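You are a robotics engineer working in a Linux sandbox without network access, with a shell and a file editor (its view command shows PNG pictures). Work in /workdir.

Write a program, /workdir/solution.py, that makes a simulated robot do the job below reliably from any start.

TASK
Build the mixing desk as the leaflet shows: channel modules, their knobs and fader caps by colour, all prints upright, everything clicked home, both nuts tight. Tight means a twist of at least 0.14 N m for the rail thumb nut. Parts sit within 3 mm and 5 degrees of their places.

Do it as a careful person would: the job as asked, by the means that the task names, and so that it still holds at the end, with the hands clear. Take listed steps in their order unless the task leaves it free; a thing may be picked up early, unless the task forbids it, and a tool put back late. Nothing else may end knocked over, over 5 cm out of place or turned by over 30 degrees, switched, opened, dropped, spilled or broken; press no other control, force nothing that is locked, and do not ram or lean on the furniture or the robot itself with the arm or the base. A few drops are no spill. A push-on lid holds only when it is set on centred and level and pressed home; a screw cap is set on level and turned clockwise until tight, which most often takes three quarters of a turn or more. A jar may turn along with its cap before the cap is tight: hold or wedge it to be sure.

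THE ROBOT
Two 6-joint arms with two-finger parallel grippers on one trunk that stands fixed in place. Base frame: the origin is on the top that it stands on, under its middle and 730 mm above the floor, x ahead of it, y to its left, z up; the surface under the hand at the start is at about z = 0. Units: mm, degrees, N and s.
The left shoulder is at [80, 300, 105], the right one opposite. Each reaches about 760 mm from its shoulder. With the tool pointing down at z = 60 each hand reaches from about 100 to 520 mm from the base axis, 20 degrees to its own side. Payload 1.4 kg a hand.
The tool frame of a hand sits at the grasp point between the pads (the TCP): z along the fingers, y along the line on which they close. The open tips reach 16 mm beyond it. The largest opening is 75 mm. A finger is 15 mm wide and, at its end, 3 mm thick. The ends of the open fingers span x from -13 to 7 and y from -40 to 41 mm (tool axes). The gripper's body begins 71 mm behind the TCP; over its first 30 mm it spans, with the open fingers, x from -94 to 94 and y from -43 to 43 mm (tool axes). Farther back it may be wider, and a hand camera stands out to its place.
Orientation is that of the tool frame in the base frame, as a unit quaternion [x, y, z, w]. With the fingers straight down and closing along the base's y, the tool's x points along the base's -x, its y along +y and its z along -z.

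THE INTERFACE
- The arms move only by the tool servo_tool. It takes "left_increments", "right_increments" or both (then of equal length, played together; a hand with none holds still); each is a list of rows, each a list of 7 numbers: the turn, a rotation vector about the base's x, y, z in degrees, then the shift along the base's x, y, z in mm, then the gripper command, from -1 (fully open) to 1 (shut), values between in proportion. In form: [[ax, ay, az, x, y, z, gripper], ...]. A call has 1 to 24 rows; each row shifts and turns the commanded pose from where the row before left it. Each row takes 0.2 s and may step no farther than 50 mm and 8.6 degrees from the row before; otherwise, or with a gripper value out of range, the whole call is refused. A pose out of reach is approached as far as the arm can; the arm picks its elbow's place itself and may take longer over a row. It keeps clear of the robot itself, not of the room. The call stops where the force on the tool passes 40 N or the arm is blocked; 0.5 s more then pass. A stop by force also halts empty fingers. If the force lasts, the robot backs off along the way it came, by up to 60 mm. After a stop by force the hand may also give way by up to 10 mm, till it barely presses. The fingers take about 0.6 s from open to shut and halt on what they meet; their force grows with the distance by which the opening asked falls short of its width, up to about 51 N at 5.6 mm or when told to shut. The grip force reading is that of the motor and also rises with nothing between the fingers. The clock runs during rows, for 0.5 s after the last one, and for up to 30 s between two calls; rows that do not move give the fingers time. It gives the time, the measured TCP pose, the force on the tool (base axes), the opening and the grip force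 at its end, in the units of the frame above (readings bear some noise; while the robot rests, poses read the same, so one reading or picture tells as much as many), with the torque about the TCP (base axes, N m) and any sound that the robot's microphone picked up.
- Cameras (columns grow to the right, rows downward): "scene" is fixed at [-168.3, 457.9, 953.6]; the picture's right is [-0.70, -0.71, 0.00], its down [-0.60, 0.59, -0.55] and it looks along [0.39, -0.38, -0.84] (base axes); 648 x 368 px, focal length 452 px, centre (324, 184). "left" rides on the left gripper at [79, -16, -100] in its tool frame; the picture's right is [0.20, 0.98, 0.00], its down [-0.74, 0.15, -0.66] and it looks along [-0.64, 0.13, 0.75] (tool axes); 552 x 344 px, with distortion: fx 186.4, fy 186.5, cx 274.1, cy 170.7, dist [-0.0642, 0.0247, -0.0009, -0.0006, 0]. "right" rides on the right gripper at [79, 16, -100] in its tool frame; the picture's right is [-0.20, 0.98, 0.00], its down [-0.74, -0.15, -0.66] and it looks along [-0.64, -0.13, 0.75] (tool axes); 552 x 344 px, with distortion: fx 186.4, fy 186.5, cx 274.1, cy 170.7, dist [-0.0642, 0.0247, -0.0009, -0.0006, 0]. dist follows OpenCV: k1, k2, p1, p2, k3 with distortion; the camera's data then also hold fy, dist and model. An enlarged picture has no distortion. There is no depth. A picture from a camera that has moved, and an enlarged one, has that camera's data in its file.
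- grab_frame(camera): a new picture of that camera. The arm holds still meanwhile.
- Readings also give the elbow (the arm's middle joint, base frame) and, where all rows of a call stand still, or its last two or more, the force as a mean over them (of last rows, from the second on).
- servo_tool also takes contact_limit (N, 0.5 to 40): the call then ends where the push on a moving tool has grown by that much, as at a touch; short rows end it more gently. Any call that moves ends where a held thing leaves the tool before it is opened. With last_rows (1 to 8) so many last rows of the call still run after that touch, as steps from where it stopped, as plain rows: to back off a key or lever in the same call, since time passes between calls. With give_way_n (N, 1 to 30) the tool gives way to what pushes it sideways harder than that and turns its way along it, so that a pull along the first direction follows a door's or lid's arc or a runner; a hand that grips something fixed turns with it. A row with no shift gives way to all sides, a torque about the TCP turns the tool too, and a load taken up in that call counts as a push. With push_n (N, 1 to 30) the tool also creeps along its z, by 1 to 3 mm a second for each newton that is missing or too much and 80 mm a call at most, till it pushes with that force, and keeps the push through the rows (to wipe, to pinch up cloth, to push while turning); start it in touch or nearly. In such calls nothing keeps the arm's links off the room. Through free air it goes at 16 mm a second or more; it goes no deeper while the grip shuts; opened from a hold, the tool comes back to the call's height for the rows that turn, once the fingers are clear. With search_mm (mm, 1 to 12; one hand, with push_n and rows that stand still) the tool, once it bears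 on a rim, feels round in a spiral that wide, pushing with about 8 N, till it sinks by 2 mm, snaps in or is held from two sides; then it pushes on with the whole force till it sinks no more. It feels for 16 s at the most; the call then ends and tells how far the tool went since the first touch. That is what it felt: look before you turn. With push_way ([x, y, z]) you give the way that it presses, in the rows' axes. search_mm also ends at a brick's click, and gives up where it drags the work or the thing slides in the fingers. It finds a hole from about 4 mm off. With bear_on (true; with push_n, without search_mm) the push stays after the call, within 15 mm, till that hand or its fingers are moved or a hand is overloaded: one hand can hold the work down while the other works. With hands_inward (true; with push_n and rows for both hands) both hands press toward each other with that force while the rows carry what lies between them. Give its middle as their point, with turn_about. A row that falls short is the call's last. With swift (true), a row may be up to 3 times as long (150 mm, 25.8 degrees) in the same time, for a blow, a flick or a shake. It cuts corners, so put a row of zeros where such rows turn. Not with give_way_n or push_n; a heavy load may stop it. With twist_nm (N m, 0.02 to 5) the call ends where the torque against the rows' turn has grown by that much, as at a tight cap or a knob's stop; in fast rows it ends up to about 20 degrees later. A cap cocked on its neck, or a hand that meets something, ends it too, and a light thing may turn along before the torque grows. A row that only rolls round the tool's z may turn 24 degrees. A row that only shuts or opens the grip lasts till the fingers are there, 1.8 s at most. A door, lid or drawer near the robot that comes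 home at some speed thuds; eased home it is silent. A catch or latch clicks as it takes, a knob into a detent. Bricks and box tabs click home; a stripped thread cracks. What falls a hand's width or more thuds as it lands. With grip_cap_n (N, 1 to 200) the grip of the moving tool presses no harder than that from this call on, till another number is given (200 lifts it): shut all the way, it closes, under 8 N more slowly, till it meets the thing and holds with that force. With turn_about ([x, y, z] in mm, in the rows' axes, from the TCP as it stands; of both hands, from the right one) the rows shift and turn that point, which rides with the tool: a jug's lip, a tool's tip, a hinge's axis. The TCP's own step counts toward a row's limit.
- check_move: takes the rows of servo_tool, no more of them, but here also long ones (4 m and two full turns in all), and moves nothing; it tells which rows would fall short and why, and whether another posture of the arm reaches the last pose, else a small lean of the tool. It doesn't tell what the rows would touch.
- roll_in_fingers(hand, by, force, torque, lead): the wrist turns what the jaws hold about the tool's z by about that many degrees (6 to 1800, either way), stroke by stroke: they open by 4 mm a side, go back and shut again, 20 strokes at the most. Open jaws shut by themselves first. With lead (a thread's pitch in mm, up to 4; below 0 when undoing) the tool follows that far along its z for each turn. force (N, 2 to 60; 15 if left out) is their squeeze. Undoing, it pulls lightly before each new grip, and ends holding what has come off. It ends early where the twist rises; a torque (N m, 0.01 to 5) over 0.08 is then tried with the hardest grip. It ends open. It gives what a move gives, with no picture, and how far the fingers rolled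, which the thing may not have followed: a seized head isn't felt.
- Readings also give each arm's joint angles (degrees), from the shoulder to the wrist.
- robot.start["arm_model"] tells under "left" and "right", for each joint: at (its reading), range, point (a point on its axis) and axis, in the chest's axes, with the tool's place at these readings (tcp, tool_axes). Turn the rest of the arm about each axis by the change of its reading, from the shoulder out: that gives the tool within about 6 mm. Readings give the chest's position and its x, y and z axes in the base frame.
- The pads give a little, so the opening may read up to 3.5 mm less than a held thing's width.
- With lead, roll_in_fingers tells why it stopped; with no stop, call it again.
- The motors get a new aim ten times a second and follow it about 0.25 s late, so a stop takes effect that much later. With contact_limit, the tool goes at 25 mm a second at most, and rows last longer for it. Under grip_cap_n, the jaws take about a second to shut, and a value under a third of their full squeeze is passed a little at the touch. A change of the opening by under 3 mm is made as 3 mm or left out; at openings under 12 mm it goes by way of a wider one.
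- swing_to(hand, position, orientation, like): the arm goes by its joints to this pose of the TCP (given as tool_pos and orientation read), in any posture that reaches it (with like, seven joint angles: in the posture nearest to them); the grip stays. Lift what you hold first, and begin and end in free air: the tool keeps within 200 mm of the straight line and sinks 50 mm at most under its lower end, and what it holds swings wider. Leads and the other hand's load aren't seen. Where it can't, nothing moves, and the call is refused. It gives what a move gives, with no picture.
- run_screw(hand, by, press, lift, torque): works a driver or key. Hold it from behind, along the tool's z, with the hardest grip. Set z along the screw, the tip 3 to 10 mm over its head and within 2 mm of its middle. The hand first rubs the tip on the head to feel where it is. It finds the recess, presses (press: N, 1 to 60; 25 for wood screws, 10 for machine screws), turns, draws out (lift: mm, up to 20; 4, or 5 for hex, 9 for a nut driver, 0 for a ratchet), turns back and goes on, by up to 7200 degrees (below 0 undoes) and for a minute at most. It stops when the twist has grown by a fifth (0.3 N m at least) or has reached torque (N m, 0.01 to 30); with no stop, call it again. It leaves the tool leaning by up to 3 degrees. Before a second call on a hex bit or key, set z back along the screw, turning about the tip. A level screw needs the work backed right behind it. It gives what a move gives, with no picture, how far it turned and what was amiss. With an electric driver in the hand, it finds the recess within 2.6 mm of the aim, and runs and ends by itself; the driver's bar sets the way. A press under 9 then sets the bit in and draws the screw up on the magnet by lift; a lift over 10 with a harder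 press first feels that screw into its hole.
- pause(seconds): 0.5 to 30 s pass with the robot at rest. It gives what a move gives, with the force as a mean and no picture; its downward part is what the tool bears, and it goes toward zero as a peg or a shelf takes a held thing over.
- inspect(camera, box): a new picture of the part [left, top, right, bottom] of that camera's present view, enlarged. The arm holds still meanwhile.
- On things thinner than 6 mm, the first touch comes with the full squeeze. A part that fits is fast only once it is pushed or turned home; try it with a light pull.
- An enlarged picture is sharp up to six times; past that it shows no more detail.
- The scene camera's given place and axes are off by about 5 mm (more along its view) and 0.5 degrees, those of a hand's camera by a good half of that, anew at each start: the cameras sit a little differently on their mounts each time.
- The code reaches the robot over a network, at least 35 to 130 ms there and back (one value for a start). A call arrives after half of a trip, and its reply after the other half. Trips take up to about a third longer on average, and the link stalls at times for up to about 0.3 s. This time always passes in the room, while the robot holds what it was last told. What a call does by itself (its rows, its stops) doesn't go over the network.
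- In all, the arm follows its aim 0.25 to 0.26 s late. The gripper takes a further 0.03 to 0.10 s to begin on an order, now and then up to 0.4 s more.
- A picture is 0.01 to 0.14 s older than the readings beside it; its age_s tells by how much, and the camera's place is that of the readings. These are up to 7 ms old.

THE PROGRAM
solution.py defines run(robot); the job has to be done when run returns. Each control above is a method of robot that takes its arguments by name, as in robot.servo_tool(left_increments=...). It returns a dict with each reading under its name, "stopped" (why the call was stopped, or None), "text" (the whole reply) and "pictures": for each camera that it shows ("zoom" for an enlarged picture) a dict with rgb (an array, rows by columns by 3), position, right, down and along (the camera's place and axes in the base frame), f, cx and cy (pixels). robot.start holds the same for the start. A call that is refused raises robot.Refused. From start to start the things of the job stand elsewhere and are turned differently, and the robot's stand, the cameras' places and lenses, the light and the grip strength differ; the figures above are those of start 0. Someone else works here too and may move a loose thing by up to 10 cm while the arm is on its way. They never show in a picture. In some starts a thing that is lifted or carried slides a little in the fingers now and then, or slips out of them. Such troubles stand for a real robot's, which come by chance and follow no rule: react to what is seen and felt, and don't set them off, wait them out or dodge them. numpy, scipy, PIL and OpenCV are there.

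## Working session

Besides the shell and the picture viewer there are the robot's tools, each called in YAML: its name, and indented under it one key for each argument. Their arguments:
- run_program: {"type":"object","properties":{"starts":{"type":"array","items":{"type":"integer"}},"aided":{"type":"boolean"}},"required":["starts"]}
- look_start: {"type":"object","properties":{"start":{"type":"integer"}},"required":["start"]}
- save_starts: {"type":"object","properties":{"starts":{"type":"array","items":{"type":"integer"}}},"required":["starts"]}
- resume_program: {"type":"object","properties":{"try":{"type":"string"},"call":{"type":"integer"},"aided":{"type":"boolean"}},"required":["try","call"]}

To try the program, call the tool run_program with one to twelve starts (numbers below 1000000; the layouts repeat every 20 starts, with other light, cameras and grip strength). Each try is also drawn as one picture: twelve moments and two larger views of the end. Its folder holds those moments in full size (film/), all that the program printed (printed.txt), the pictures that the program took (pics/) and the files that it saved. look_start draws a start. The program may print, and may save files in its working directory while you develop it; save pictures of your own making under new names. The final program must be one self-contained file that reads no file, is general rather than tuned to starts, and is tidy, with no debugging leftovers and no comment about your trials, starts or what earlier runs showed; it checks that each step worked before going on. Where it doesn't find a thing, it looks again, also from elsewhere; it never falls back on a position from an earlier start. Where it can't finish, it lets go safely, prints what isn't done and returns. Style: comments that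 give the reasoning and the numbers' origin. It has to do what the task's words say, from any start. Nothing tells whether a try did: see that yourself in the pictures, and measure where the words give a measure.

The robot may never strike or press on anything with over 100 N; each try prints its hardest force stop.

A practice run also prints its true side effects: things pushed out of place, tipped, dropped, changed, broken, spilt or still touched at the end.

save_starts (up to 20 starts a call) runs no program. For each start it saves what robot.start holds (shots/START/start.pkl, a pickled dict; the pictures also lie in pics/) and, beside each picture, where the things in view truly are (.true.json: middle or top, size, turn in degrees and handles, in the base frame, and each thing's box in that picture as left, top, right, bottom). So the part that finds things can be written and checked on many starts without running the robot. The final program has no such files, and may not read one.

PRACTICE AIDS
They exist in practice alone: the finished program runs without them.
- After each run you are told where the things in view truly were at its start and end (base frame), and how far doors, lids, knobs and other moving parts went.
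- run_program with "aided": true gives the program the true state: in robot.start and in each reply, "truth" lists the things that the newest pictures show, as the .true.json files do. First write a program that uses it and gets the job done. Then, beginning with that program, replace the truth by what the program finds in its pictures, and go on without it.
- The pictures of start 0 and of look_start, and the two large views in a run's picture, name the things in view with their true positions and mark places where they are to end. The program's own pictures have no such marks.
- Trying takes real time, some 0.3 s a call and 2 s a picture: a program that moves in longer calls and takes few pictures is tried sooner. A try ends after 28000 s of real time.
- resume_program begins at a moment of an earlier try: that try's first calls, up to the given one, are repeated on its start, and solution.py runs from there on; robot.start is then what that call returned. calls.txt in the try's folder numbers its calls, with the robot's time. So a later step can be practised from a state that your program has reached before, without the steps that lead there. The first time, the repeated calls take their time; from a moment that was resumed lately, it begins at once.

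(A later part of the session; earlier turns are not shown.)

```bash
cd /workdir; cat src/40_arm.py
```

```text
# --------------------------------------------------------------------------
# The arms
# --------------------------------------------------------------------------

# Axes, links and ranges as in robot.start["arm_model"]. The joints are waist,
# shoulder, elbow, wrist pitch, wrist side tilt and roll.
AXES = (Z, Y, Y, Y, X, Z)
LINKS = (at(20, 0, 0), at(0, 0, 264), at(-60, 0, 245), at(0, 0, 74), HERE, at(44, 0, 166.3))
LOWEST, HIGHEST = np.array([[-148, -88, 16, -88, -88, -118], [148, 118, 175, 88, 88, 118]])
SHOULDER = np.eye(6)[1]
# Drawn in, with the fingers down and as high as the wrist then allows.
TUCKED = np.array([0.0, 0, 92, 85, 0, 0])
WIDEST, TIP = 75.0, 16.0
UPPER_ARM = Shape([box((-50, 50), (-50, 50), (-300, 50))], pitch=400)
# What the readings miss, as standard deviations: the joints' zeros, their sag
# under the hand's weight, the pose of the arm's foot and the camera's mount.
ERRORS = np.array([0.1, 2, 2, 3, 3, 3] + [0.3] * 6 + [1, 1, 4, 30, 30, 12] + [0.5] * 3 + [2.5] * 3)
# What even the calibrated readings miss: backlash and the links' bending.
PLAY = leeway(0.12, 0.5)


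def chain(q):
    """The frames of shoulder, elbow, wrist, knuckle (twice) and tool, from the arm's foot."""
    links = (turn(axis, q[..., i]) @ LINKS[i] for i, axis in enumerate(AXES))
    return list(itertools.accumulate(links, np.matmul))


def solve(T):
    """The joint angles for tool poses given from the arm's foot; nan where there are none."""
    knuckle = apply(T, -place(LINKS[5]))
    waist = np.arctan2(knuckle[..., 1], knuckle[..., 0])
    M = turn(Z, -np.degrees(waist)) @ T
    pitch = np.arctan2(M[..., 0, 2], M[..., 2, 2]) % (2 * np.pi)
    out, up = norm(knuckle[..., :2]) - 20 - 74 * np.sin(pitch), knuckle[..., 2] - 74 * np.cos(pitch)
    upper, fore = 264, np.hypot(245, 60)
    with np.errstate(invalid="ignore"):
        bend = np.arccos((out ** 2 + up ** 2 - upper ** 2 - fore ** 2) / (2 * upper * fore))
    shoulder = np.arctan2(out, up) - np.arctan2(fore * np.sin(bend), upper + fore * np.cos(bend))
    elbow = bend + np.arctan2(60, 245)
    side, roll = np.arcsin(np.clip(-M[..., 1, 2], -1, 1)), np.arctan2(M[..., 1, 0], M[..., 1, 1])
    return np.degrees(np.stack([waist, shoulder, elbow, pitch - shoulder - elbow, side, roll], -1))


def spare_range(q):
    """Degrees to the nearest end of a joint's range; negative out of reach."""
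    return np.nan_to_num(np.minimum(q - LOWEST, HIGHEST - q).min(-1), nan=-99)


def loads(q):
    """The lever of the hand's weight about each joint, as a share of a long one."""
    frames = chain(q)
    mass = apply(frames[5], (-29, 0, -96))
    levers = [dot(np.cross(Z, mass - place(F)), F[..., :3, :3] @ axis)
              for F, axis in zip([HERE] + frames, AXES)]
    return np.stack(levers, -1) / (1, 400, 300, 150, 70, 15)


@functools.cache
def hand_shape(opening):
    """Fingers, body and drive in the tool frame."""
    # z, back edge, inner and outer face of a finger, from its tip to its root.
    levels = ((TIP, -4.9, 0, 2.5), (-9.6, -26.4, 0.6, 7.5), (-38, -51, 2.2, 19.6),
              (-49.3, -74, 2.9, 24.4), (-62, -96, 2, 27))
    rings = [[rectangle((back, 7), sorted(side * (opening / 2 + t) for t in faces), z)
              for side in (-1, 1)] for z, back, *faces in levels]
    solids = [Solid(root, tip) for tips, roots in zip(rings, rings[1:])
              for tip, root in zip(tips, roots)]
    solids += [box((-97, 9), (-44, 44), (-88, -62)), drum((31, 31), (-166, -88), (-44, 0), 8)]
    return Shape(solids, pitch=50)


def balls(points, radius):
    return np.c_[points, np.full(len(points), radius)]


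@functools.cache
def hand_balls(opening, sign):
    """The hand as rows of x, y, z and radius, densest at the fingertips."""
    solids = hand_shape(opening).solids
    camera = np.array([87, -18 * sign, -110])
    return np.vstack([balls(s.skin(4), 0) for s in solids[:2]]
                     + [balls(s.skin(12), 2) for s in solids[2:4]]
                     + [balls(s.skin(20), 7) for s in solids[4:]]
                     + [balls(np.linspace((-20, 0, -130), camera, 6), 14), balls([camera], 24)])


def camera_pose(picture):
    axes = np.c_[picture["right"], picture["down"], picture["along"]]
    return at(picture["position"]) @ nudge(np.r_[rotvec(axes), 0, 0, 0])


class Arm:
    """One arm: its readings, its calibration against the desk and its moves.

    Joint angles are always readings or commands; poses are always true ones.
    """

    def __init__(self, robot, name):
        self.robot, self.name, self.sign = robot, name, 1 if name == "left" else -1
        self.foot = self.stand = at(60, 300 * self.sign, 105)
        self.errors, self.doubt, self.sightings = np.zeros(24), np.diag(ERRORS), []
        # What the last picture of the desk says is still amiss just where the hand is.
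        self.shift, self.clicks = HERE, 0
        self.note(robot.start)
        self.aim, self.span, self.load = self.q, WIDEST, np.zeros((0, 4))
        self.lens, self.cast = robot.start["pictures"][name], np.ones(3)
        self.mount = inv(self.foot @ chain(self.q)[5]) @ camera_pose(self.lens)

    def note(self, reply):
        def reading(what):
            return np.array(reply[f"{self.name}_{what}"], float)

        j, mirror = reading("joint angles"), -self.sign
        q = np.array([mirror * j[0], j[1], j[3], j[4], mirror * (j[5] - 90), mirror * j[6]])
        # The tool's place is given more finely than the angles are.
        T = chain(q)[5]
        finer = solve(at(reading("tool_pos") - place(self.foot @ T)) @ T)
        self.q = finer if abs(finer - q).max() < 0.5 else q
        self.opening = float(reading("opening"))
        self.force, self.torque = (self.stand[:3, :3] @ reading(r) for r in ("ft_force", "torque"))
        self.listen(reply)

    def listen(self, reply):
        sounds = [line for line in reply["text"].splitlines() if line.startswith("heard")]
        self.clicks += any("snap" in line or "click" in line for line in sounds)
        return reply

    # Where the arm truly is

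    def base(self, errors):
        return self.shift @ nudge(errors[12:18], place(self.stand)) @ self.stand

    def frames(self, q, errors=None):
        e = self.errors if errors is None else errors
        base = self.base(e)
        return [base @ F for F in chain(q + e[:6] + e[6:12] * loads(q))]

    def camera(self, q, errors=None):
        e = self.errors if errors is None else errors
        return self.frames(q, e)[5] @ self.mount @ nudge(e[18:])

    def joints(self, T):
        q = solve(inv(self.base(self.errors)) @ T) - self.errors[:6]
        return q - self.errors[6:12] * loads(q)

    @property
    def tool(self):
        return self.frames(self.q)[5]

    def misses(self, q, seen, errors):
        """The steps by which desks seen from the camera lie off the true one, and their
        slopes against the errors."""
        def steps(e):
            desk = self.camera(q, e) @ seen
            return np.concatenate([rotvec(desk), place(desk)], -1)

        now = steps(errors)
        return now, np.stack([steps(errors + 0.01 * e) - now for e in np.eye(24)], -1) * 100

    def spread(self):
        """How far the desk may seem to lie off its place in a picture taken now."""
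        J = self.misses(self.q, inv(self.camera(self.q)), self.errors)[1] @ self.doubt
        return np.linalg.cholesky(J @ J.T + 4 * PLAY ** 2)

    def learn(self, view, desk):
        """Add a fit of the desk and estimate the errors anew from all fits so far."""
        self.shift = HERE
        scatter = inv(desk.information + 1e-4 * np.eye(6)) + PLAY ** 2
        self.sightings.append((self.q, inv(view.T) @ desk.T, inv(np.linalg.cholesky(scatter))))
        q, seen, whiten = (np.array(column) for column in zip(*self.sightings))
        trust = np.ones(len(q))
        for _ in range(3):
            miss, slope = self.misses(q, seen, self.errors)
            J = (whiten @ slope * trust[:, None, None]).reshape(-1, 24) * ERRORS
            miss = dot(whiten, miss[:, None])
            doubt = inv(J.T @ J + np.eye(24))
            change = -doubt @ (J.T @ (miss * trust[:, None]).ravel() + self.errors / ERRORS)
            self.errors = self.errors + ERRORS * change
            # A fit that disagrees with the rest by over four deviations counts less.
            left = miss + (whiten @ slope) @ (ERRORS * change)
            trust = 1 / np.sqrt(1 + dot(left, left) / 16)
        self.doubt = ERRORS[:, None] * np.linalg.cholesky(doubt)

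    def anchor(self, view, desk):
        """Take the hand to be just where a fit of the desk, made in this posture, puts it."""
        self.shift = inv(desk.T) @ view.T @ inv(self.camera(self.q)) @ self.shift

    # Pictures

    def look(self, blockers, point=None, radius=0.0):
        """The whole view, or as large a one as shows a ball about the point."""
        T = self.camera(self.q)
        frames = self.frames(self.q)
        blockers = [*blockers, (UPPER_ARM, frames[1]),
                    (hand_shape(round(self.opening + 1)), frames[5])]
        view = View(self.lens, T)
        half = view.size / 2
        zoom = 1 if point is None else half[1] * norm(point - view.eye) / view.focal[1] / radius
        if zoom < 1.1:
            picture = self.listen(self.robot.grab_frame(camera=self.name))["pictures"][self.name]
        else:
            half = half / min(zoom, 6)
            middle = np.clip(view.project(point), half, view.size - half)
            window = np.r_[middle - half, middle + half].tolist()
            reply = self.listen(self.robot.inspect(camera=self.name, box=window))
            picture = reply["pictures"]["zoom"]
        view = View(picture, T, blockers)
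        view.rgb /= self.cast
        return view

    # Moves

    def clearance(self, room, q, hand):
        """The least gap between the room and the forearm or the balls that ride on the tool,
        or between those and the upper arm."""
        frames = self.frames(q)
        elbow, wrist, knuckle = (place(F) for F in frames[1:4])
        links = np.concatenate([np.linspace(elbow, wrist, 7, axis=-2),
                                np.linspace(wrist, knuckle, 3, axis=-2)], -2)
        points = np.concatenate([apply(frames[5], hand[:, :3]), links], -2)
        own = apply(inv(frames[1]) @ frames[5], hand[:, :3])
        own[..., 2] -= np.clip(own[..., 2], -264, 0)
        return np.minimum(room.gaps(points, np.r_[hand[:, 3], np.full(10, 42)]).min(-1),
                          (norm(own) - hand[:, 3] - 40).min(-1))

    def play(self, path, rest=1, **options):
        """Command a list of joint angles row by row, then so many rows of rest."""
        path = np.vstack([self.aim, *path, *[path[-1]] * rest])
        T = chain(path)[5]
        rows = np.c_[rotvec(T[1:] @ inv(T[:-1])), np.diff(place(T), axis=0),
                     np.full(len(T) - 1, 1 - 2 * self.span / WIDEST)].round(4)
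        for first in range(0, len(rows), 24):
            reply = self.robot.servo_tool(
                **{f"{self.name}_increments": rows[first:first + 24].tolist()}, **options)
            self.note(reply)
            if reply["stopped"]:
                self.aim = self.q
                raise Setback(f"the {self.name} arm was stopped: {reply['stopped']}")
        self.aim = path[-1]

    def glide(self, T, pace=10, gain=1.0, **options):
        """Move the tool straight to a pose nearby, by so many mm a row.

        The command moves by what is left to go, so that repeated calls take up
        the few mm by which the joints' friction holds the tool back.
        """
        now = self.tool
        step = gain * step_of(T @ inv(now), place(now))
        count = int(1 + max(norm(step[:3]) / 6, norm(step[3:]) / pace))
        line = [nudge(step * k / count, place(now)) @ now for k in range(count + 1)]
        q = self.joints(np.array(line))
        path = self.aim + q[1:] - q[0]
        if spare_range(path).min() < -1.5:
            raise Setback(f"the {self.name} arm cannot reach")
        self.play(path, **options)

    def settle(self, T, tolerance):
        """Glide on till the readings put the fingertips where T has them."""
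        for _ in range(4):
            if norm(apply(self.tool, TIP * Z) - apply(T, TIP * Z)) < tolerance:
                break
            self.glide(T, gain=0.85)

    def lower(self, by):
        self.glide(at(0, 0, -by) @ self.tool)

    def grip(self, span):
        self.span = float(np.clip(span, 0, WIDEST))
        self.play([self.aim])

    def follow(self, corners):
        """Go through joint angles in free air, at 175 mm a second."""
        self.play(stepped([self.aim, *corners], 35, 7.5)[1:])
        # At rest the joints stand about where they are commanded. Leaning towards
        # their readings mends what is not known of the command after a stop.
        self.aim = (self.aim + self.q) / 2

    def travel(self, room, goal):
        """Go to the joint angles, raising the shoulder as far as it takes to stay clear."""
        if spare_range(goal) < -1.5:
            raise Setback(f"the {self.name} arm cannot reach")
        hand = np.vstack([hand_balls(round(max(self.opening, self.span)), self.sign), self.load])
        ends = np.array([self.aim, goal])
        tucked = np.c_[ends[:, 0], np.tile(TUCKED[1:], (2, 1))]
        routes = [ends - np.outer(lifts, SHOULDER) for lifts in
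                  sorted(itertools.product((0, 5, 12, 22), repeat=2), key=sum)]
        routes += [np.insert(routes[k], 1, via - 20 * SHOULDER, 0)
                   for k in (4, -1) for via in (tucked.mean(0), tucked)]
        tight = self.clearance(room, ends, hand)
        best = (-np.inf, None)
        for route in routes:
            path = stepped([ends[0], *route, goal], 10, 4)
            tips = place(chain(path)[5])
            # 24 mm allow for corners cut at speed; near its ends a way may be as tight as they are.
            need = np.minimum(24, (tight - 3 + 0.25 * norm(tips[:, None] - tips[[0, -1]])).min(1))
            spare = (self.clearance(room, path, hand) - need).min()
            if spare_range(path).min() >= min(spare_range(ends).min(), 0) and spare > best[0]:
                best = (spare, route)
            if best[0] >= 0:
                break
        if best[0] < -12:
            raise Setback(f"the {self.name} arm finds no clear way")
        self.shift = HERE
        self.follow([*best[1], goal])


def stepped(corners, shift, angle):
    """A path through joint angles with steps of the tool of at most so many mm and degrees."""
    path = [corners[0]]
    for a, b in zip(corners, corners[1:]):
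        T = chain(np.linspace(a, b, 13))[5]
        steps = 12 * max(norm(np.diff(place(T), axis=0)).max() / shift,
                         norm(rotvec(T[1:] @ inv(T[:-1]))).max() / angle)
        path += list(np.linspace(a, b, int(np.ceil(steps - 1e-6)) + 1)[1:])
    return np.array(path + [corners[-1]] * (len(path) == 1))
```

```bash
cd /workdir; cat src/45_parts.py src/50_bench.py
```

```text
# --------------------------------------------------------------------------
# The parts
# --------------------------------------------------------------------------

HALF_TURNS = (turn(X, 180), turn(Y, 180), turn(Z, 180))
# Between two pictures the camera's own pose is off by about this much.
DRIFT = leeway(0.4, 1.0)

Holds = namedtuple("Holds", "T width cost")


def heighten(doubt, up, by, accuracy):
    """The likeliest step, and the covariance left, once a thing is found so much higher."""
    row = np.r_[0, 0, 0, up]
    gain = doubt @ row / (row @ doubt @ row + accuracy ** 2)
    return gain * by, doubt - np.outer(gain, row @ doubt)


class Part:
    """A part of the kit, its seat and what is known of where it is.

    Each kind sets:
    same      turns that leave it as it is
    alike     turns that leave only its body's outline about as it is
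    rests     turns from upright into the ways it can lie on a flat top, best first
    stands    whether upright is one of these, or needs a rack or a lucky balance
    lean      how far off a rest it may be let go and still fall into it
    pinches   where to hold it: the point between the pads, their axis, the width, a cost
    depths    how far the fingertips may pass that point, each with a cost
    entry     the way from where it first meets its seat till it is home
    feet      the points that have to meet their holes
    snaps     whether it is a push fit
    thread    how much of the entry has to be screwed
    """

    same, alike, rests = (HERE,), HALF_TURNS, (HERE,)
    holder, least_score, long, snaps, thread = None, 0.62, False, True, 0
    stands, lean, depths = True, 24, ((4, 0), (1.5, 0.5), (-1, 1.5))

    def __init__(self, name, shape, seat, tone="metal"):
        self.name, self.shape, self.seat, self.tone = name, shape, seat, tone
        self.skin = np.vstack([s.skin(4) for s in shape.solids])
        self.T, self.doubt, self.evidence, self.last_seen = None, None, None, np.zeros(3)
        # A nut is seated once it is on its stud, but done only when it is tight.
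        self.seated = self.done = False

    @property
    def middle(self):
        return apply(self.T, self.shape.centre)

    @property
    def lift(self):
        """How far to raise it, to be clear of its seat or of what it lay on."""
        return self.entry + 17

    @property
    def flips(self):
        middle = self.shape.centre
        return np.array([at(middle) @ R @ at(-middle) for R in (HERE, *self.alike)])

    def holds(self):
        """Tool poses in its frame at which only the pads touch it, with widths and costs."""
        holds = []
        for middle, axis, width, cost in self.pinches:
            hand = hand_balls(round(width + 2), 1)
            sideways = at(middle) @ nudge(np.r_[swing(Y, axis), 0, 0, 0])
            for flip, angle, (depth, toll) in itertools.product(
                    (0,) if isinstance(self, Round) else (0, 180), range(0, 360, 15), self.depths):
                T = sideways @ turn(Y, angle) @ turn(Z, flip) @ at(0, 0, depth - TIP)
                if (self.shape.gaps(apply(T, hand[:, :3])) - hand[:, 3] / 2).min() > -0.5:
                    holds.append((T, width, cost + toll))
        return Holds(*(np.array(column) for column in zip(*holds)))

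    def lying(self, R, middle):
        """Its pose when so turned, with its middle above a point of a flat top."""
        T = R @ at(-self.shape.centre)
        return at(middle[:2], middle[2] - apply(T, self.skin)[:, 2].min()) @ T

    def credible(self, view, found, share=0.35):
        """Whether a fit is good, with at least that share of the part's upper half in view."""
        points = apply(found.T, self.skin)
        return (found.score > self.least_score
                and view.shows(points[points[:, 2] > points[:, 2].mean()]).mean() > share)

    def marked_down(self, view, found):
        """The fit with a lower score, by how much of its paint lies outside its outline."""
        if self.tone not in TONES or found.score < self.least_score:
            return found
        scale = view.focal[0] / norm(apply(found.T, self.shape.centre) - view.eye)
        outside = 1 - view.covered((solid, found.T) for solid in self.shape.solids)
        away = cv2.distanceTransform(outside, cv2.DIST_L2, 3) / scale
        paint = view.tones[self.tone] & (away < 8) & ((away == 0) | (view.taken == 0))
        patches = cv2.connectedComponents(paint.view(np.uint8))[1]
        own = away[np.isin(patches, patches[paint & (away == 0)])]
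        return found._replace(score=found.score * (1 - 2 * (own > 1.5).sum() / (len(own) + 1)))

    def wears_its_tone(self, view, T):
        inside = view.covered([(self.shape.solids[0], T)])
        colours = view.rgb[inside > 0]
        shares = {tone: mask.mean() for tone, mask in tones(colours[None]).items()}
        chief = max(shares, key=shares.get)
        if self.tone in shares:
            return chief == self.tone and shares[chief] > 0.03
        around = np.median(view.rgb[cv2.dilate(inside, disc(12)) > inside].max(1))
        grey = np.ptp(colours, axis=1) < 0.28 * colours.max(1)
        black = (colours.max(1) < 0.6 * around).mean()
        return shares[chief] < 0.2 and (black > 0.15 if self.tone == "black" else
                                        black < 0.3 and grey.mean() > 0.4)

    def adopt(self, view, found, floor):
        """Begin anew from a first sighting."""
        self.T, self.doubt = found.T, leeway(5, 4) ** 2
        self.evidence = np.zeros(len(self.flips))
        # True sightings have a merit of 1.5 to 8 times the radius, shadows far less.
        if not self.study(view, floor) or self.evidence.max() < self.shape.radius:
            self.T = None

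    def forget(self):
        self.last_seen, self.T = self.last_seen if self.T is None else self.middle, None

    def study(self, view, floor):
        """Add what a picture tells of its pose and of which way round it is."""
        spread = np.linalg.cholesky(self.doubt + DRIFT ** 2)
        first = self.T @ inv(self.flips[self.evidence.argmax()])
        fits = [self.marked_down(view, fit([(self.shape, first @ flip)], view, spread))
                for flip in self.flips]
        if not self.credible(view, max(fits, key=merit)):
            return False
        self.evidence += [merit(found) for found in fits]
        best = fits[self.evidence.argmax()]
        self.T, self.doubt = best.T, best.covariance
        self.level()
        self.land(floor)
        return True

    @property
    def sure(self):
        """Whether its prints and holes have shown which way round it is: by 12 mm of edges."""
        return np.diff(np.sort(self.evidence)[-2:])[0] > 12

    def level(self):
        """Pictures tell a small part's lean to some degrees; that it lies flat tells more."""
        for axis in (*np.eye(3), *-np.eye(3)):
            lean = swing(self.T[:3, :3] @ axis, Z)
            level = nudge(np.r_[lean, 0, 0, 0], self.middle) @ self.T
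            moved = norm(apply(level, self.skin) - apply(self.T, self.skin)).max()
            if self.T[2, :3] @ axis > 0 and moved < 1.5:
                self.T = level

    def land(self, floor):
        """Pictures tell little of its distance; that it lies on something tells more."""
        points = apply(self.T, self.skin)
        # The map makes things a little wider than they are.
        below = np.min([floor.height_at(points + 2 * aside) for aside in (X, Y, -X, -Y)], 0)
        gap = (points[:, 2] - below).min()
        if abs(gap) < 4.5:
            step, self.doubt = heighten(self.doubt, Z, -gap, 1.0)
            self.T = nudge(step, self.middle) @ self.T


class Module(Part):
    # On a flat top it leans on its card; on its side it can be held only ahead of the card.
    rests, stands, lean, long = (HERE, *turn(X, (32.5, -32.5, 90, -90))), False, 16, True
    pinches = [((x, 0, 10), Y, 34.6, abs(x) / 30) for x in (-24, 0, 24)]
    pinches += [((x, 0, 9.85), Z, 19.7, 2) for x in (-50, 51)]
    entry, feet = CARD_DEPTH, [(x, 0, -CARD_DEPTH) for x in (-35, 35)]


class Rail(Part):
    same, alike, rests = (HERE, turn(Z, 180)), (turn(Y, 90),), (HERE, turn(Y, 90))
    lean, long, depths = 32, True, ((4, 0), (0, 0.3), (-3.5, 1))
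    pinches = [((0, y, 10), axis, width, abs(y) / 15)
               for y in (-20, 0, 20) for axis, width in ((X, 18), (Z, 20))]
    entry, feet, snaps = STUD_HEIGHT - TAB_HEIGHT, [(0, y, 0) for y in (-52, 52)], False


class Round(Part):
    same, alike = turn(Z, np.arange(0, 360, 15)), (turn(X, 180),)
    rests, feet = turn(X, (0, 90, 180)), [(0, 0, 0)]


class Knob(Round):
    entry = SHAFT_HEIGHT - KNOB_GAP

    @property
    def pinches(self):
        return [(self.shape.centre, Y, 2 * norm(self.shape.corners[:, :2]).mean(), 0)]


class Nut(Round):
    # It tips over its collar's edge at 40 degrees.
    lean, pinches = 16, [((0, 0, 9.2), Y, 21.8, 0)]
    entry, snaps, thread = STUD_HEIGHT - TAB_HEIGHT - RAIL_HEIGHT, False, 6


class Aerial(Round):
    rests, stands, holder = turn(X, (0, 90)), False, at(AERIAL_BLOCK, BLOCK_TOP)
    pinches = [((0, 0, z), Y, 13.8 - z / 16, z / 60) for z in (25, 45, 60)]
    entry, feet = PLUG_DEPTH, [(0, 0, -PLUG_DEPTH)]


class Cap(Part):
    same, alike = (HERE, turn(Z, 180)), turn(X, (90, 180, 270))
    rests = (HERE, turn(X, 90), turn(Y, 90), turn(X, 180))
    pinches = [((0, 0, 8), Y, 15.6, 0), ((0, 0, 8), X, 23.6, 0.3), ((0, 0, 8), Z, 16, 1)]
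    entry, feet = TANG_HEIGHT - CAP_GAP, [(x, 0, 0) for x in (-4, 4)]


class Battery(Part):
    rests = (HERE, *turn(Y, (33, -33, 90, -90)), *turn(X, (90, -90, 180)))
    stands, lean = False, 8
    # Lengthwise it leaves only 2.5 mm to each open finger.
    pinches = [((0, y, 14), X, 33.8, abs(y) / 30) for y in (-14, 0, 14)]
    pinches += [((0, 0, 13), Y, 70, 2)] + [((0, y, 13), Z, 26, 3) for y in (-29, 29)]
    entry, feet = CARD_DEPTH, [(0, y, -CARD_DEPTH) for y in (-20, 20)]


class Meter(Part):
    rests = (HERE, *turn(X, (23, -23, 90, -90)), *turn(Y, (90, -90, 180)))
    stands, lean = False, 16
    pinches = [((0, 0, 12), X, 38, 0), ((0, 0, 12), Y, 52, 0.3)]
    entry, feet = CARD_DEPTH, [(x, 0, -CARD_DEPTH) for x in (-14, 14)]


def kit():
    """All parts, in the leaflet's order."""
    modules = [Module(f"{c} module", module_shape(c), at(SLOTS[c], 0), c) for c in PAINTS]
    rail = Rail("rail", rail_shape(), at(np.mean(STUDS, 0), TAB_HEIGHT))
    nut = nut_shape()
    nuts = [Nut(f"{side} nut", nut, at(stud, TAB_HEIGHT + RAIL_HEIGHT))
            for side, stud in zip(("left", "right"), STUDS)]
    knobs = [Knob(f"{m.tone} knob", knob_shape((8.9, 8.1), 17, 6.95, PAINTS[m.tone]),
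                  m.seat @ at(GAIN_X, 0, MODULE_HEIGHT + KNOB_GAP), m.tone) for m in modules]
    caps = [Cap(f"{m.tone} fader cap", cap_shape(m.tone),
                m.seat @ at(FADER_X, 0, MODULE_HEIGHT + CAP_GAP), m.tone) for m in modules]
    master = Knob("master knob", knob_shape((17.2, 16), 20, 13.6, light=0), at(MASTER_SHAFT, KNOB_GAP))
    # It is all mirror: its flanks take on the grey of the board.
    master.least_score = 0.5
    return [*modules, rail, *nuts, *knobs, *caps,
            Battery("battery", battery_shape(), at(BATTERY_SLOT, 0), "orange"),
            Meter("meter", meter_shape(), at(METER_SLOT, 0), "black"), master,
            Knob("phones knob", knob_shape((11.8, 10.9), 17, 9.25), at(PHONES_SHAFT, KNOB_GAP),
                 "black"),
            Aerial("aerial", aerial_shape(), at(AERIAL_SOCKET, 0.5), "black")]


# --------------------------------------------------------------------------
# The work place: finding the desk, calibrating against it, choosing views
# --------------------------------------------------------------------------

DESK, FURNITURE = desk_shape(), board_shape()
# The desk's dark grey top shows each camera's colour cast.
DESK_TOP, DESK_GREY = 10.0 * np.mgrid[-9:10, -13:14, :1].reshape(3, -1).T, (62, 65, 70)
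# The leaflet on its easel, and the wall behind the board.
BACKDROP = Shape([Solid(rectangle((165.5, 344), (-184, 237), BOARD),
                        rectangle((307, 344), (-184, 237), 229)),
                  box((344, 400), (-900, 900), (TABLE, 700))], pitch=2000)
# From an arm's foot: its plate and waist, and what it takes up when it is parked.
PEDESTAL = Shape([box((-36, 42), (-104, 104), (-115, -97)), drum((52, 52), (-115, 45), sides=12)],
                 pitch=400)
PARKED = Shape([box((-60, 340), (-60, 60), (-115, 380))], pitch=800)
PARKING = 70
# From the base frame: the mast between the arms.
MAST = Shape([drum((58, 58), (-10, 40), sides=12), drum((46, 46), (40, 90), sides=12),
              drum((32, 32), (90, 700), sides=12)], pitch=800)


def spot_desk(view, top):
    """A rough pose of the desk, whose top lies at about that height.

    The picture is laid flat and matched with the light marks on the desk. An
    uncalibrated camera is off by some degrees, so its lean is searched too.
    """
    cell, half = 2.5, 180
    bright = np.clip(view.rgb.max(-1), 0, 255).astype(np.uint8)
    marks = np.clip(bright - cv2.medianBlur(bright, 21).astype(np.float32), 0, 60)
    grid = cell * np.moveaxis(np.mgrid[-half:half, -half:half, :1][..., 0], 0, -1)
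    ahead = view.eye + 200 * view.T[:3, 2]
    patterns = {}
    for yaw in range(-20, 21, 4):
        pattern = np.zeros((104, 124), np.float32)
        for mark in (m for m in DESK.marks if m.light >= 0):
            ring = apply(turn(Z, yaw), mark.outline)[:, 1::-1] / cell + (62, 52)
            cv2.fillPoly(pattern, [np.rint(16 * ring).astype(np.int32)], 0.6 + 0.4 * mark.light,
                         shift=4)
        patterns[yaw] = cv2.GaussianBlur(pattern, (0, 0), 1.2)
    # Some grain keeps blank stretches from matching by chance.
    grain = np.random.default_rng(0).uniform(0, 8, grid.shape[:2]).astype(np.float32)
    guesses = []
    for pitch, roll, rise in itertools.product((-3.5, 0, 3.5), (-3.5, 0, 3.5), (-14, 0, 14)):
        plane = nudge(np.array([pitch, roll, 0, 0, 0, rise]), view.eye) @ at(ahead[:2], top)
        pixels = view.project(apply(plane, grid)).astype(np.float32)
        flat = cv2.GaussianBlur(cv2.remap(marks, pixels, None, cv2.INTER_LINEAR), (0, 0), 0.8)
        for yaw, pattern in patterns.items():
            _, match, _, (column, row) = cv2.minMaxLoc(
                cv2.matchTemplate(flat + grain, pattern, cv2.TM_CCOEFF_NORMED))
            guesses.append((match, plane @ at(grid[row + 52, column + 62]) @ turn(Z, yaw)))
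    guesses.sort(key=lambda guess: -guess[0])
    fits = [fit([(DESK, T)], view, leeway(2, 6)) for _, T in guesses[:3]]
    return fit([(DESK, max(fits, key=merit).T)], view, leeway(1.5, 4), np.zeros(3))


def good_desk(found):
    return found.score > 0.5 and found.length > 700


def lookouts():
    """Joint angles that hold the hand, pointing more or less down, above all parts."""
    low, high = np.array([[-115, -25, 35, 45, -35, -112], [115, 55, 130, 85, 35, 112]])
    q = np.random.default_rng(0).uniform(low, high, (60000, 6))
    T = chain(q)[5]
    return q[(abs(T[:, 2, 3] - 95) < 55) & (T[:, 2, 2] < -0.72) & (norm(T[:, :2, 3]) > 130)][:6000]


class Bench:
    """The two arms and all that is known to stand around them."""

    def __init__(self, robot, parts):
        self.arms = [Arm(robot, "left"), Arm(robot, "right")]
        self.parts, self.lookouts = parts, lookouts()
        self.chance = np.random.default_rng(1)
        self.fixtures, self.floor = [], None

    def in_reach(self, points):
        """Which places of the table a hand can get at."""
        feet = np.array([place(arm.stand)[:2] for arm in self.arms])
        near = norm(points[..., None, :2] - feet).min(-1) < 640
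        return near & (points[..., 0] > feet[:, 0].mean() - 80) & (points[..., 0] < 315)

    def other(self, arm):
        return self.arms[arm is self.arms[0]]

    def furnish(self):
        feet = [arm.base(arm.errors) for arm in self.arms]
        mast = at((place(feet[0]) - place(feet[1])) / 2) @ feet[1]
        mast[:3, :3] = self.arms[0].stand[:3, :3]
        self.fixtures = [(DESK, HERE), (FURNITURE, HERE), (BACKDROP, HERE),
                         (MAST, mast @ at(-60, 0, -105)), *((PEDESTAL, F) for F in feet)]
        self.floor = Room(self.fixtures + [(p.shape, p.T) for p in self.parts if p.seated])

    def placed(self, but=None):
        return [(p.shape, p.T) for p in self.parts if p.T is not None and p is not but]

    def things(self, but=None):
        return self.fixtures + self.placed(but)

    def room(self, arm, but=None):
        """What an arm has to keep clear of while the other is parked."""
        other = self.other(arm)
        parked = other.base(other.errors) @ turn(Z, PARKING * other.sign)
        return Room([*self.placed(but), (PARKED, parked)], self.floor)

    def parking(self, arm):
        return np.r_[PARKING * arm.sign, TUCKED[1:]]

    def parked(self, arm):
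        return abs(arm.q - self.parking(arm)).max() < 3

    def park(self, arm):
        if not self.parked(arm):
            arm.travel(self.room(arm), self.parking(arm))

    def go(self, arm, goal, but=None):
        self.park(self.other(arm))
        arm.travel(self.room(arm, but), goal)

    def viewpoint(self, arm, point, wish, distance, but=None):
        """The cheapest lookout that shows a point from about that far, and its cost.

        wish gives a further cost for joint angles and the places of the camera.
        """
        q = self.lookouts
        C = arm.camera(q)
        local = apply(inv(C), point)
        slope = abs(local[:, :2] / np.maximum(local[:, 2:], 1) - (0, -0.1)) / (1.0, 0.6)
        steep = angle_between(place(C) - point, Z)
        cost = (slope.max(1) ** 2 + (steep / 35) ** 2 + ((norm(local) - distance) / 70) ** 2
                + abs(q - arm.q).max(1) / 150 + wish(q, place(C)) + 99 * (slope.max(1) > 1))
        best = np.argsort(cost)[:300]
        room, hand = self.room(arm, but), hand_balls(round(arm.span), arm.sign)
        above = np.r_[point[:2], max(point[2], room.height_at(point)) + 3]
        hidden = hand_shape(round(arm.span)).hides(
            apply(arm.mount, local[best]), place(arm.mount), 10)
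        fine = ~hidden & room.shows(above, place(C[best]))
        fine &= arm.clearance(room, q[best], hand) > 30
        return (cost[best][fine][0], q[best][fine][0]) if fine.any() else (np.inf, None)

    def visit(self, point, wish, distance, but=None):
        """Bring the better placed camera to look at a point; returns its arm, if any."""
        offers = []
        for arm in self.arms:
            cost, q = self.viewpoint(arm, point, wish, distance, but)
            offers.append((cost + 0.5 * self.parked(arm), q, arm))
        _, q, arm = min(offers, key=lambda offer: offer[0])
        if q is not None:
            self.go(arm, q)
            return arm

    def sweep(self, centre, size, margin):
        """Wide views that between them show a rectangle of the table, then a margin round it."""
        def outside(points):
            return norm(np.maximum(abs(points - centre)[:, :2] - np.divide(size, 2), 0))

        def whim(q, eyes):
            return self.chance.uniform(0, 1, len(q))

        cells = np.mgrid[-500:340:30, -890:900:30, :1].reshape(3, -1).T.astype(float)
        cells[:, 2] = self.floor.height_at(cells) + 8
        cells = cells[self.in_reach(cells) & (self.floor.gaps(cells, np.zeros(1)) > 15)
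                      & (cells[:, 2] < 10) & (outside(cells) < margin)]
        focus = place(min(self.arms, key=self.parked).tool)
        while len(cells):
            first = np.argmin(outside(cells) + 0.3 * norm(cells - focus))
            focus = cells[norm(cells - cells[first]) < 160].mean(0)
            arm = self.visit(focus, whim, 260)
            done = norm(cells - cells[first]) < 35
            if arm:
                view = arm.look(self.things())
                done |= view.shows_well(cells)
                yield arm, view
            cells = cells[~done]

    def find_desk(self):
        """Swing the drawn-in arms about until one sees the desk; from then on all is placed
        from it. Nothing is known yet of what stands where, so the hands go up first."""
        for arm in self.arms:
            arm.follow([arm.aim - 8 * SHOULDER, np.r_[arm.aim[0], TUCKED[1:]]])
        for waist, arm in itertools.product((-35, 0, -60, 30), self.arms):
            arm.follow([np.r_[waist * arm.sign, TUCKED[1:]]])
            desk = spot_desk(arm.look([]), -TABLE)
            arm.follow([self.parking(arm)])
            if good_desk(desk):
                yaw = rotvec(desk.T)[2]
                for each in self.arms:
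                    each.stand = inv(at(place(desk.T)[:2], -TABLE) @ turn(Z, yaw)) @ each.foot
                return self.furnish()
        raise Setback("the desk is not to be seen")

    def calibrate(self, arm):
        """Look at the desk in postures that differ as much as they can."""
        def novelty(q, eyes):
            apart = [norm((q - known) / (40, 25, 25, 25, 20, 60)) for known, *_ in arm.sightings]
            return -1.5 * np.min(apart, 0) if apart else self.chance.uniform(0, 1, len(q))

        greys = []
        for _ in range(16):
            _, q = self.viewpoint(arm, np.zeros(3), novelty, 260)
            if q is None:
                break
            self.go(arm, q)
            view = arm.look(self.placed(), np.zeros(3), 150)
            desk = (fit([(DESK, HERE)], view, arm.spread(), np.zeros(3)) if arm.sightings
                    else spot_desk(view, 0))
            if arm.sightings and not good_desk(desk):
                desk = spot_desk(view, 0)
            if good_desk(desk):
                # Once more from close by, so that the first guess does not pull on it.
                arm.learn(view, fit([(DESK, desk.T)], view, leeway(1, 3), np.zeros(3), False))
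                greys.append(np.median(view.paint(apply(desk.T, DESK_TOP)), 0))
            if len(arm.sightings) >= 8:
                tint = np.median(unit(np.array(greys) / DESK_GREY), 0)
                arm.cast = tint / tint.mean()
                return self.furnish()
        raise Setback(f"the {arm.name} arm could not be calibrated")
```

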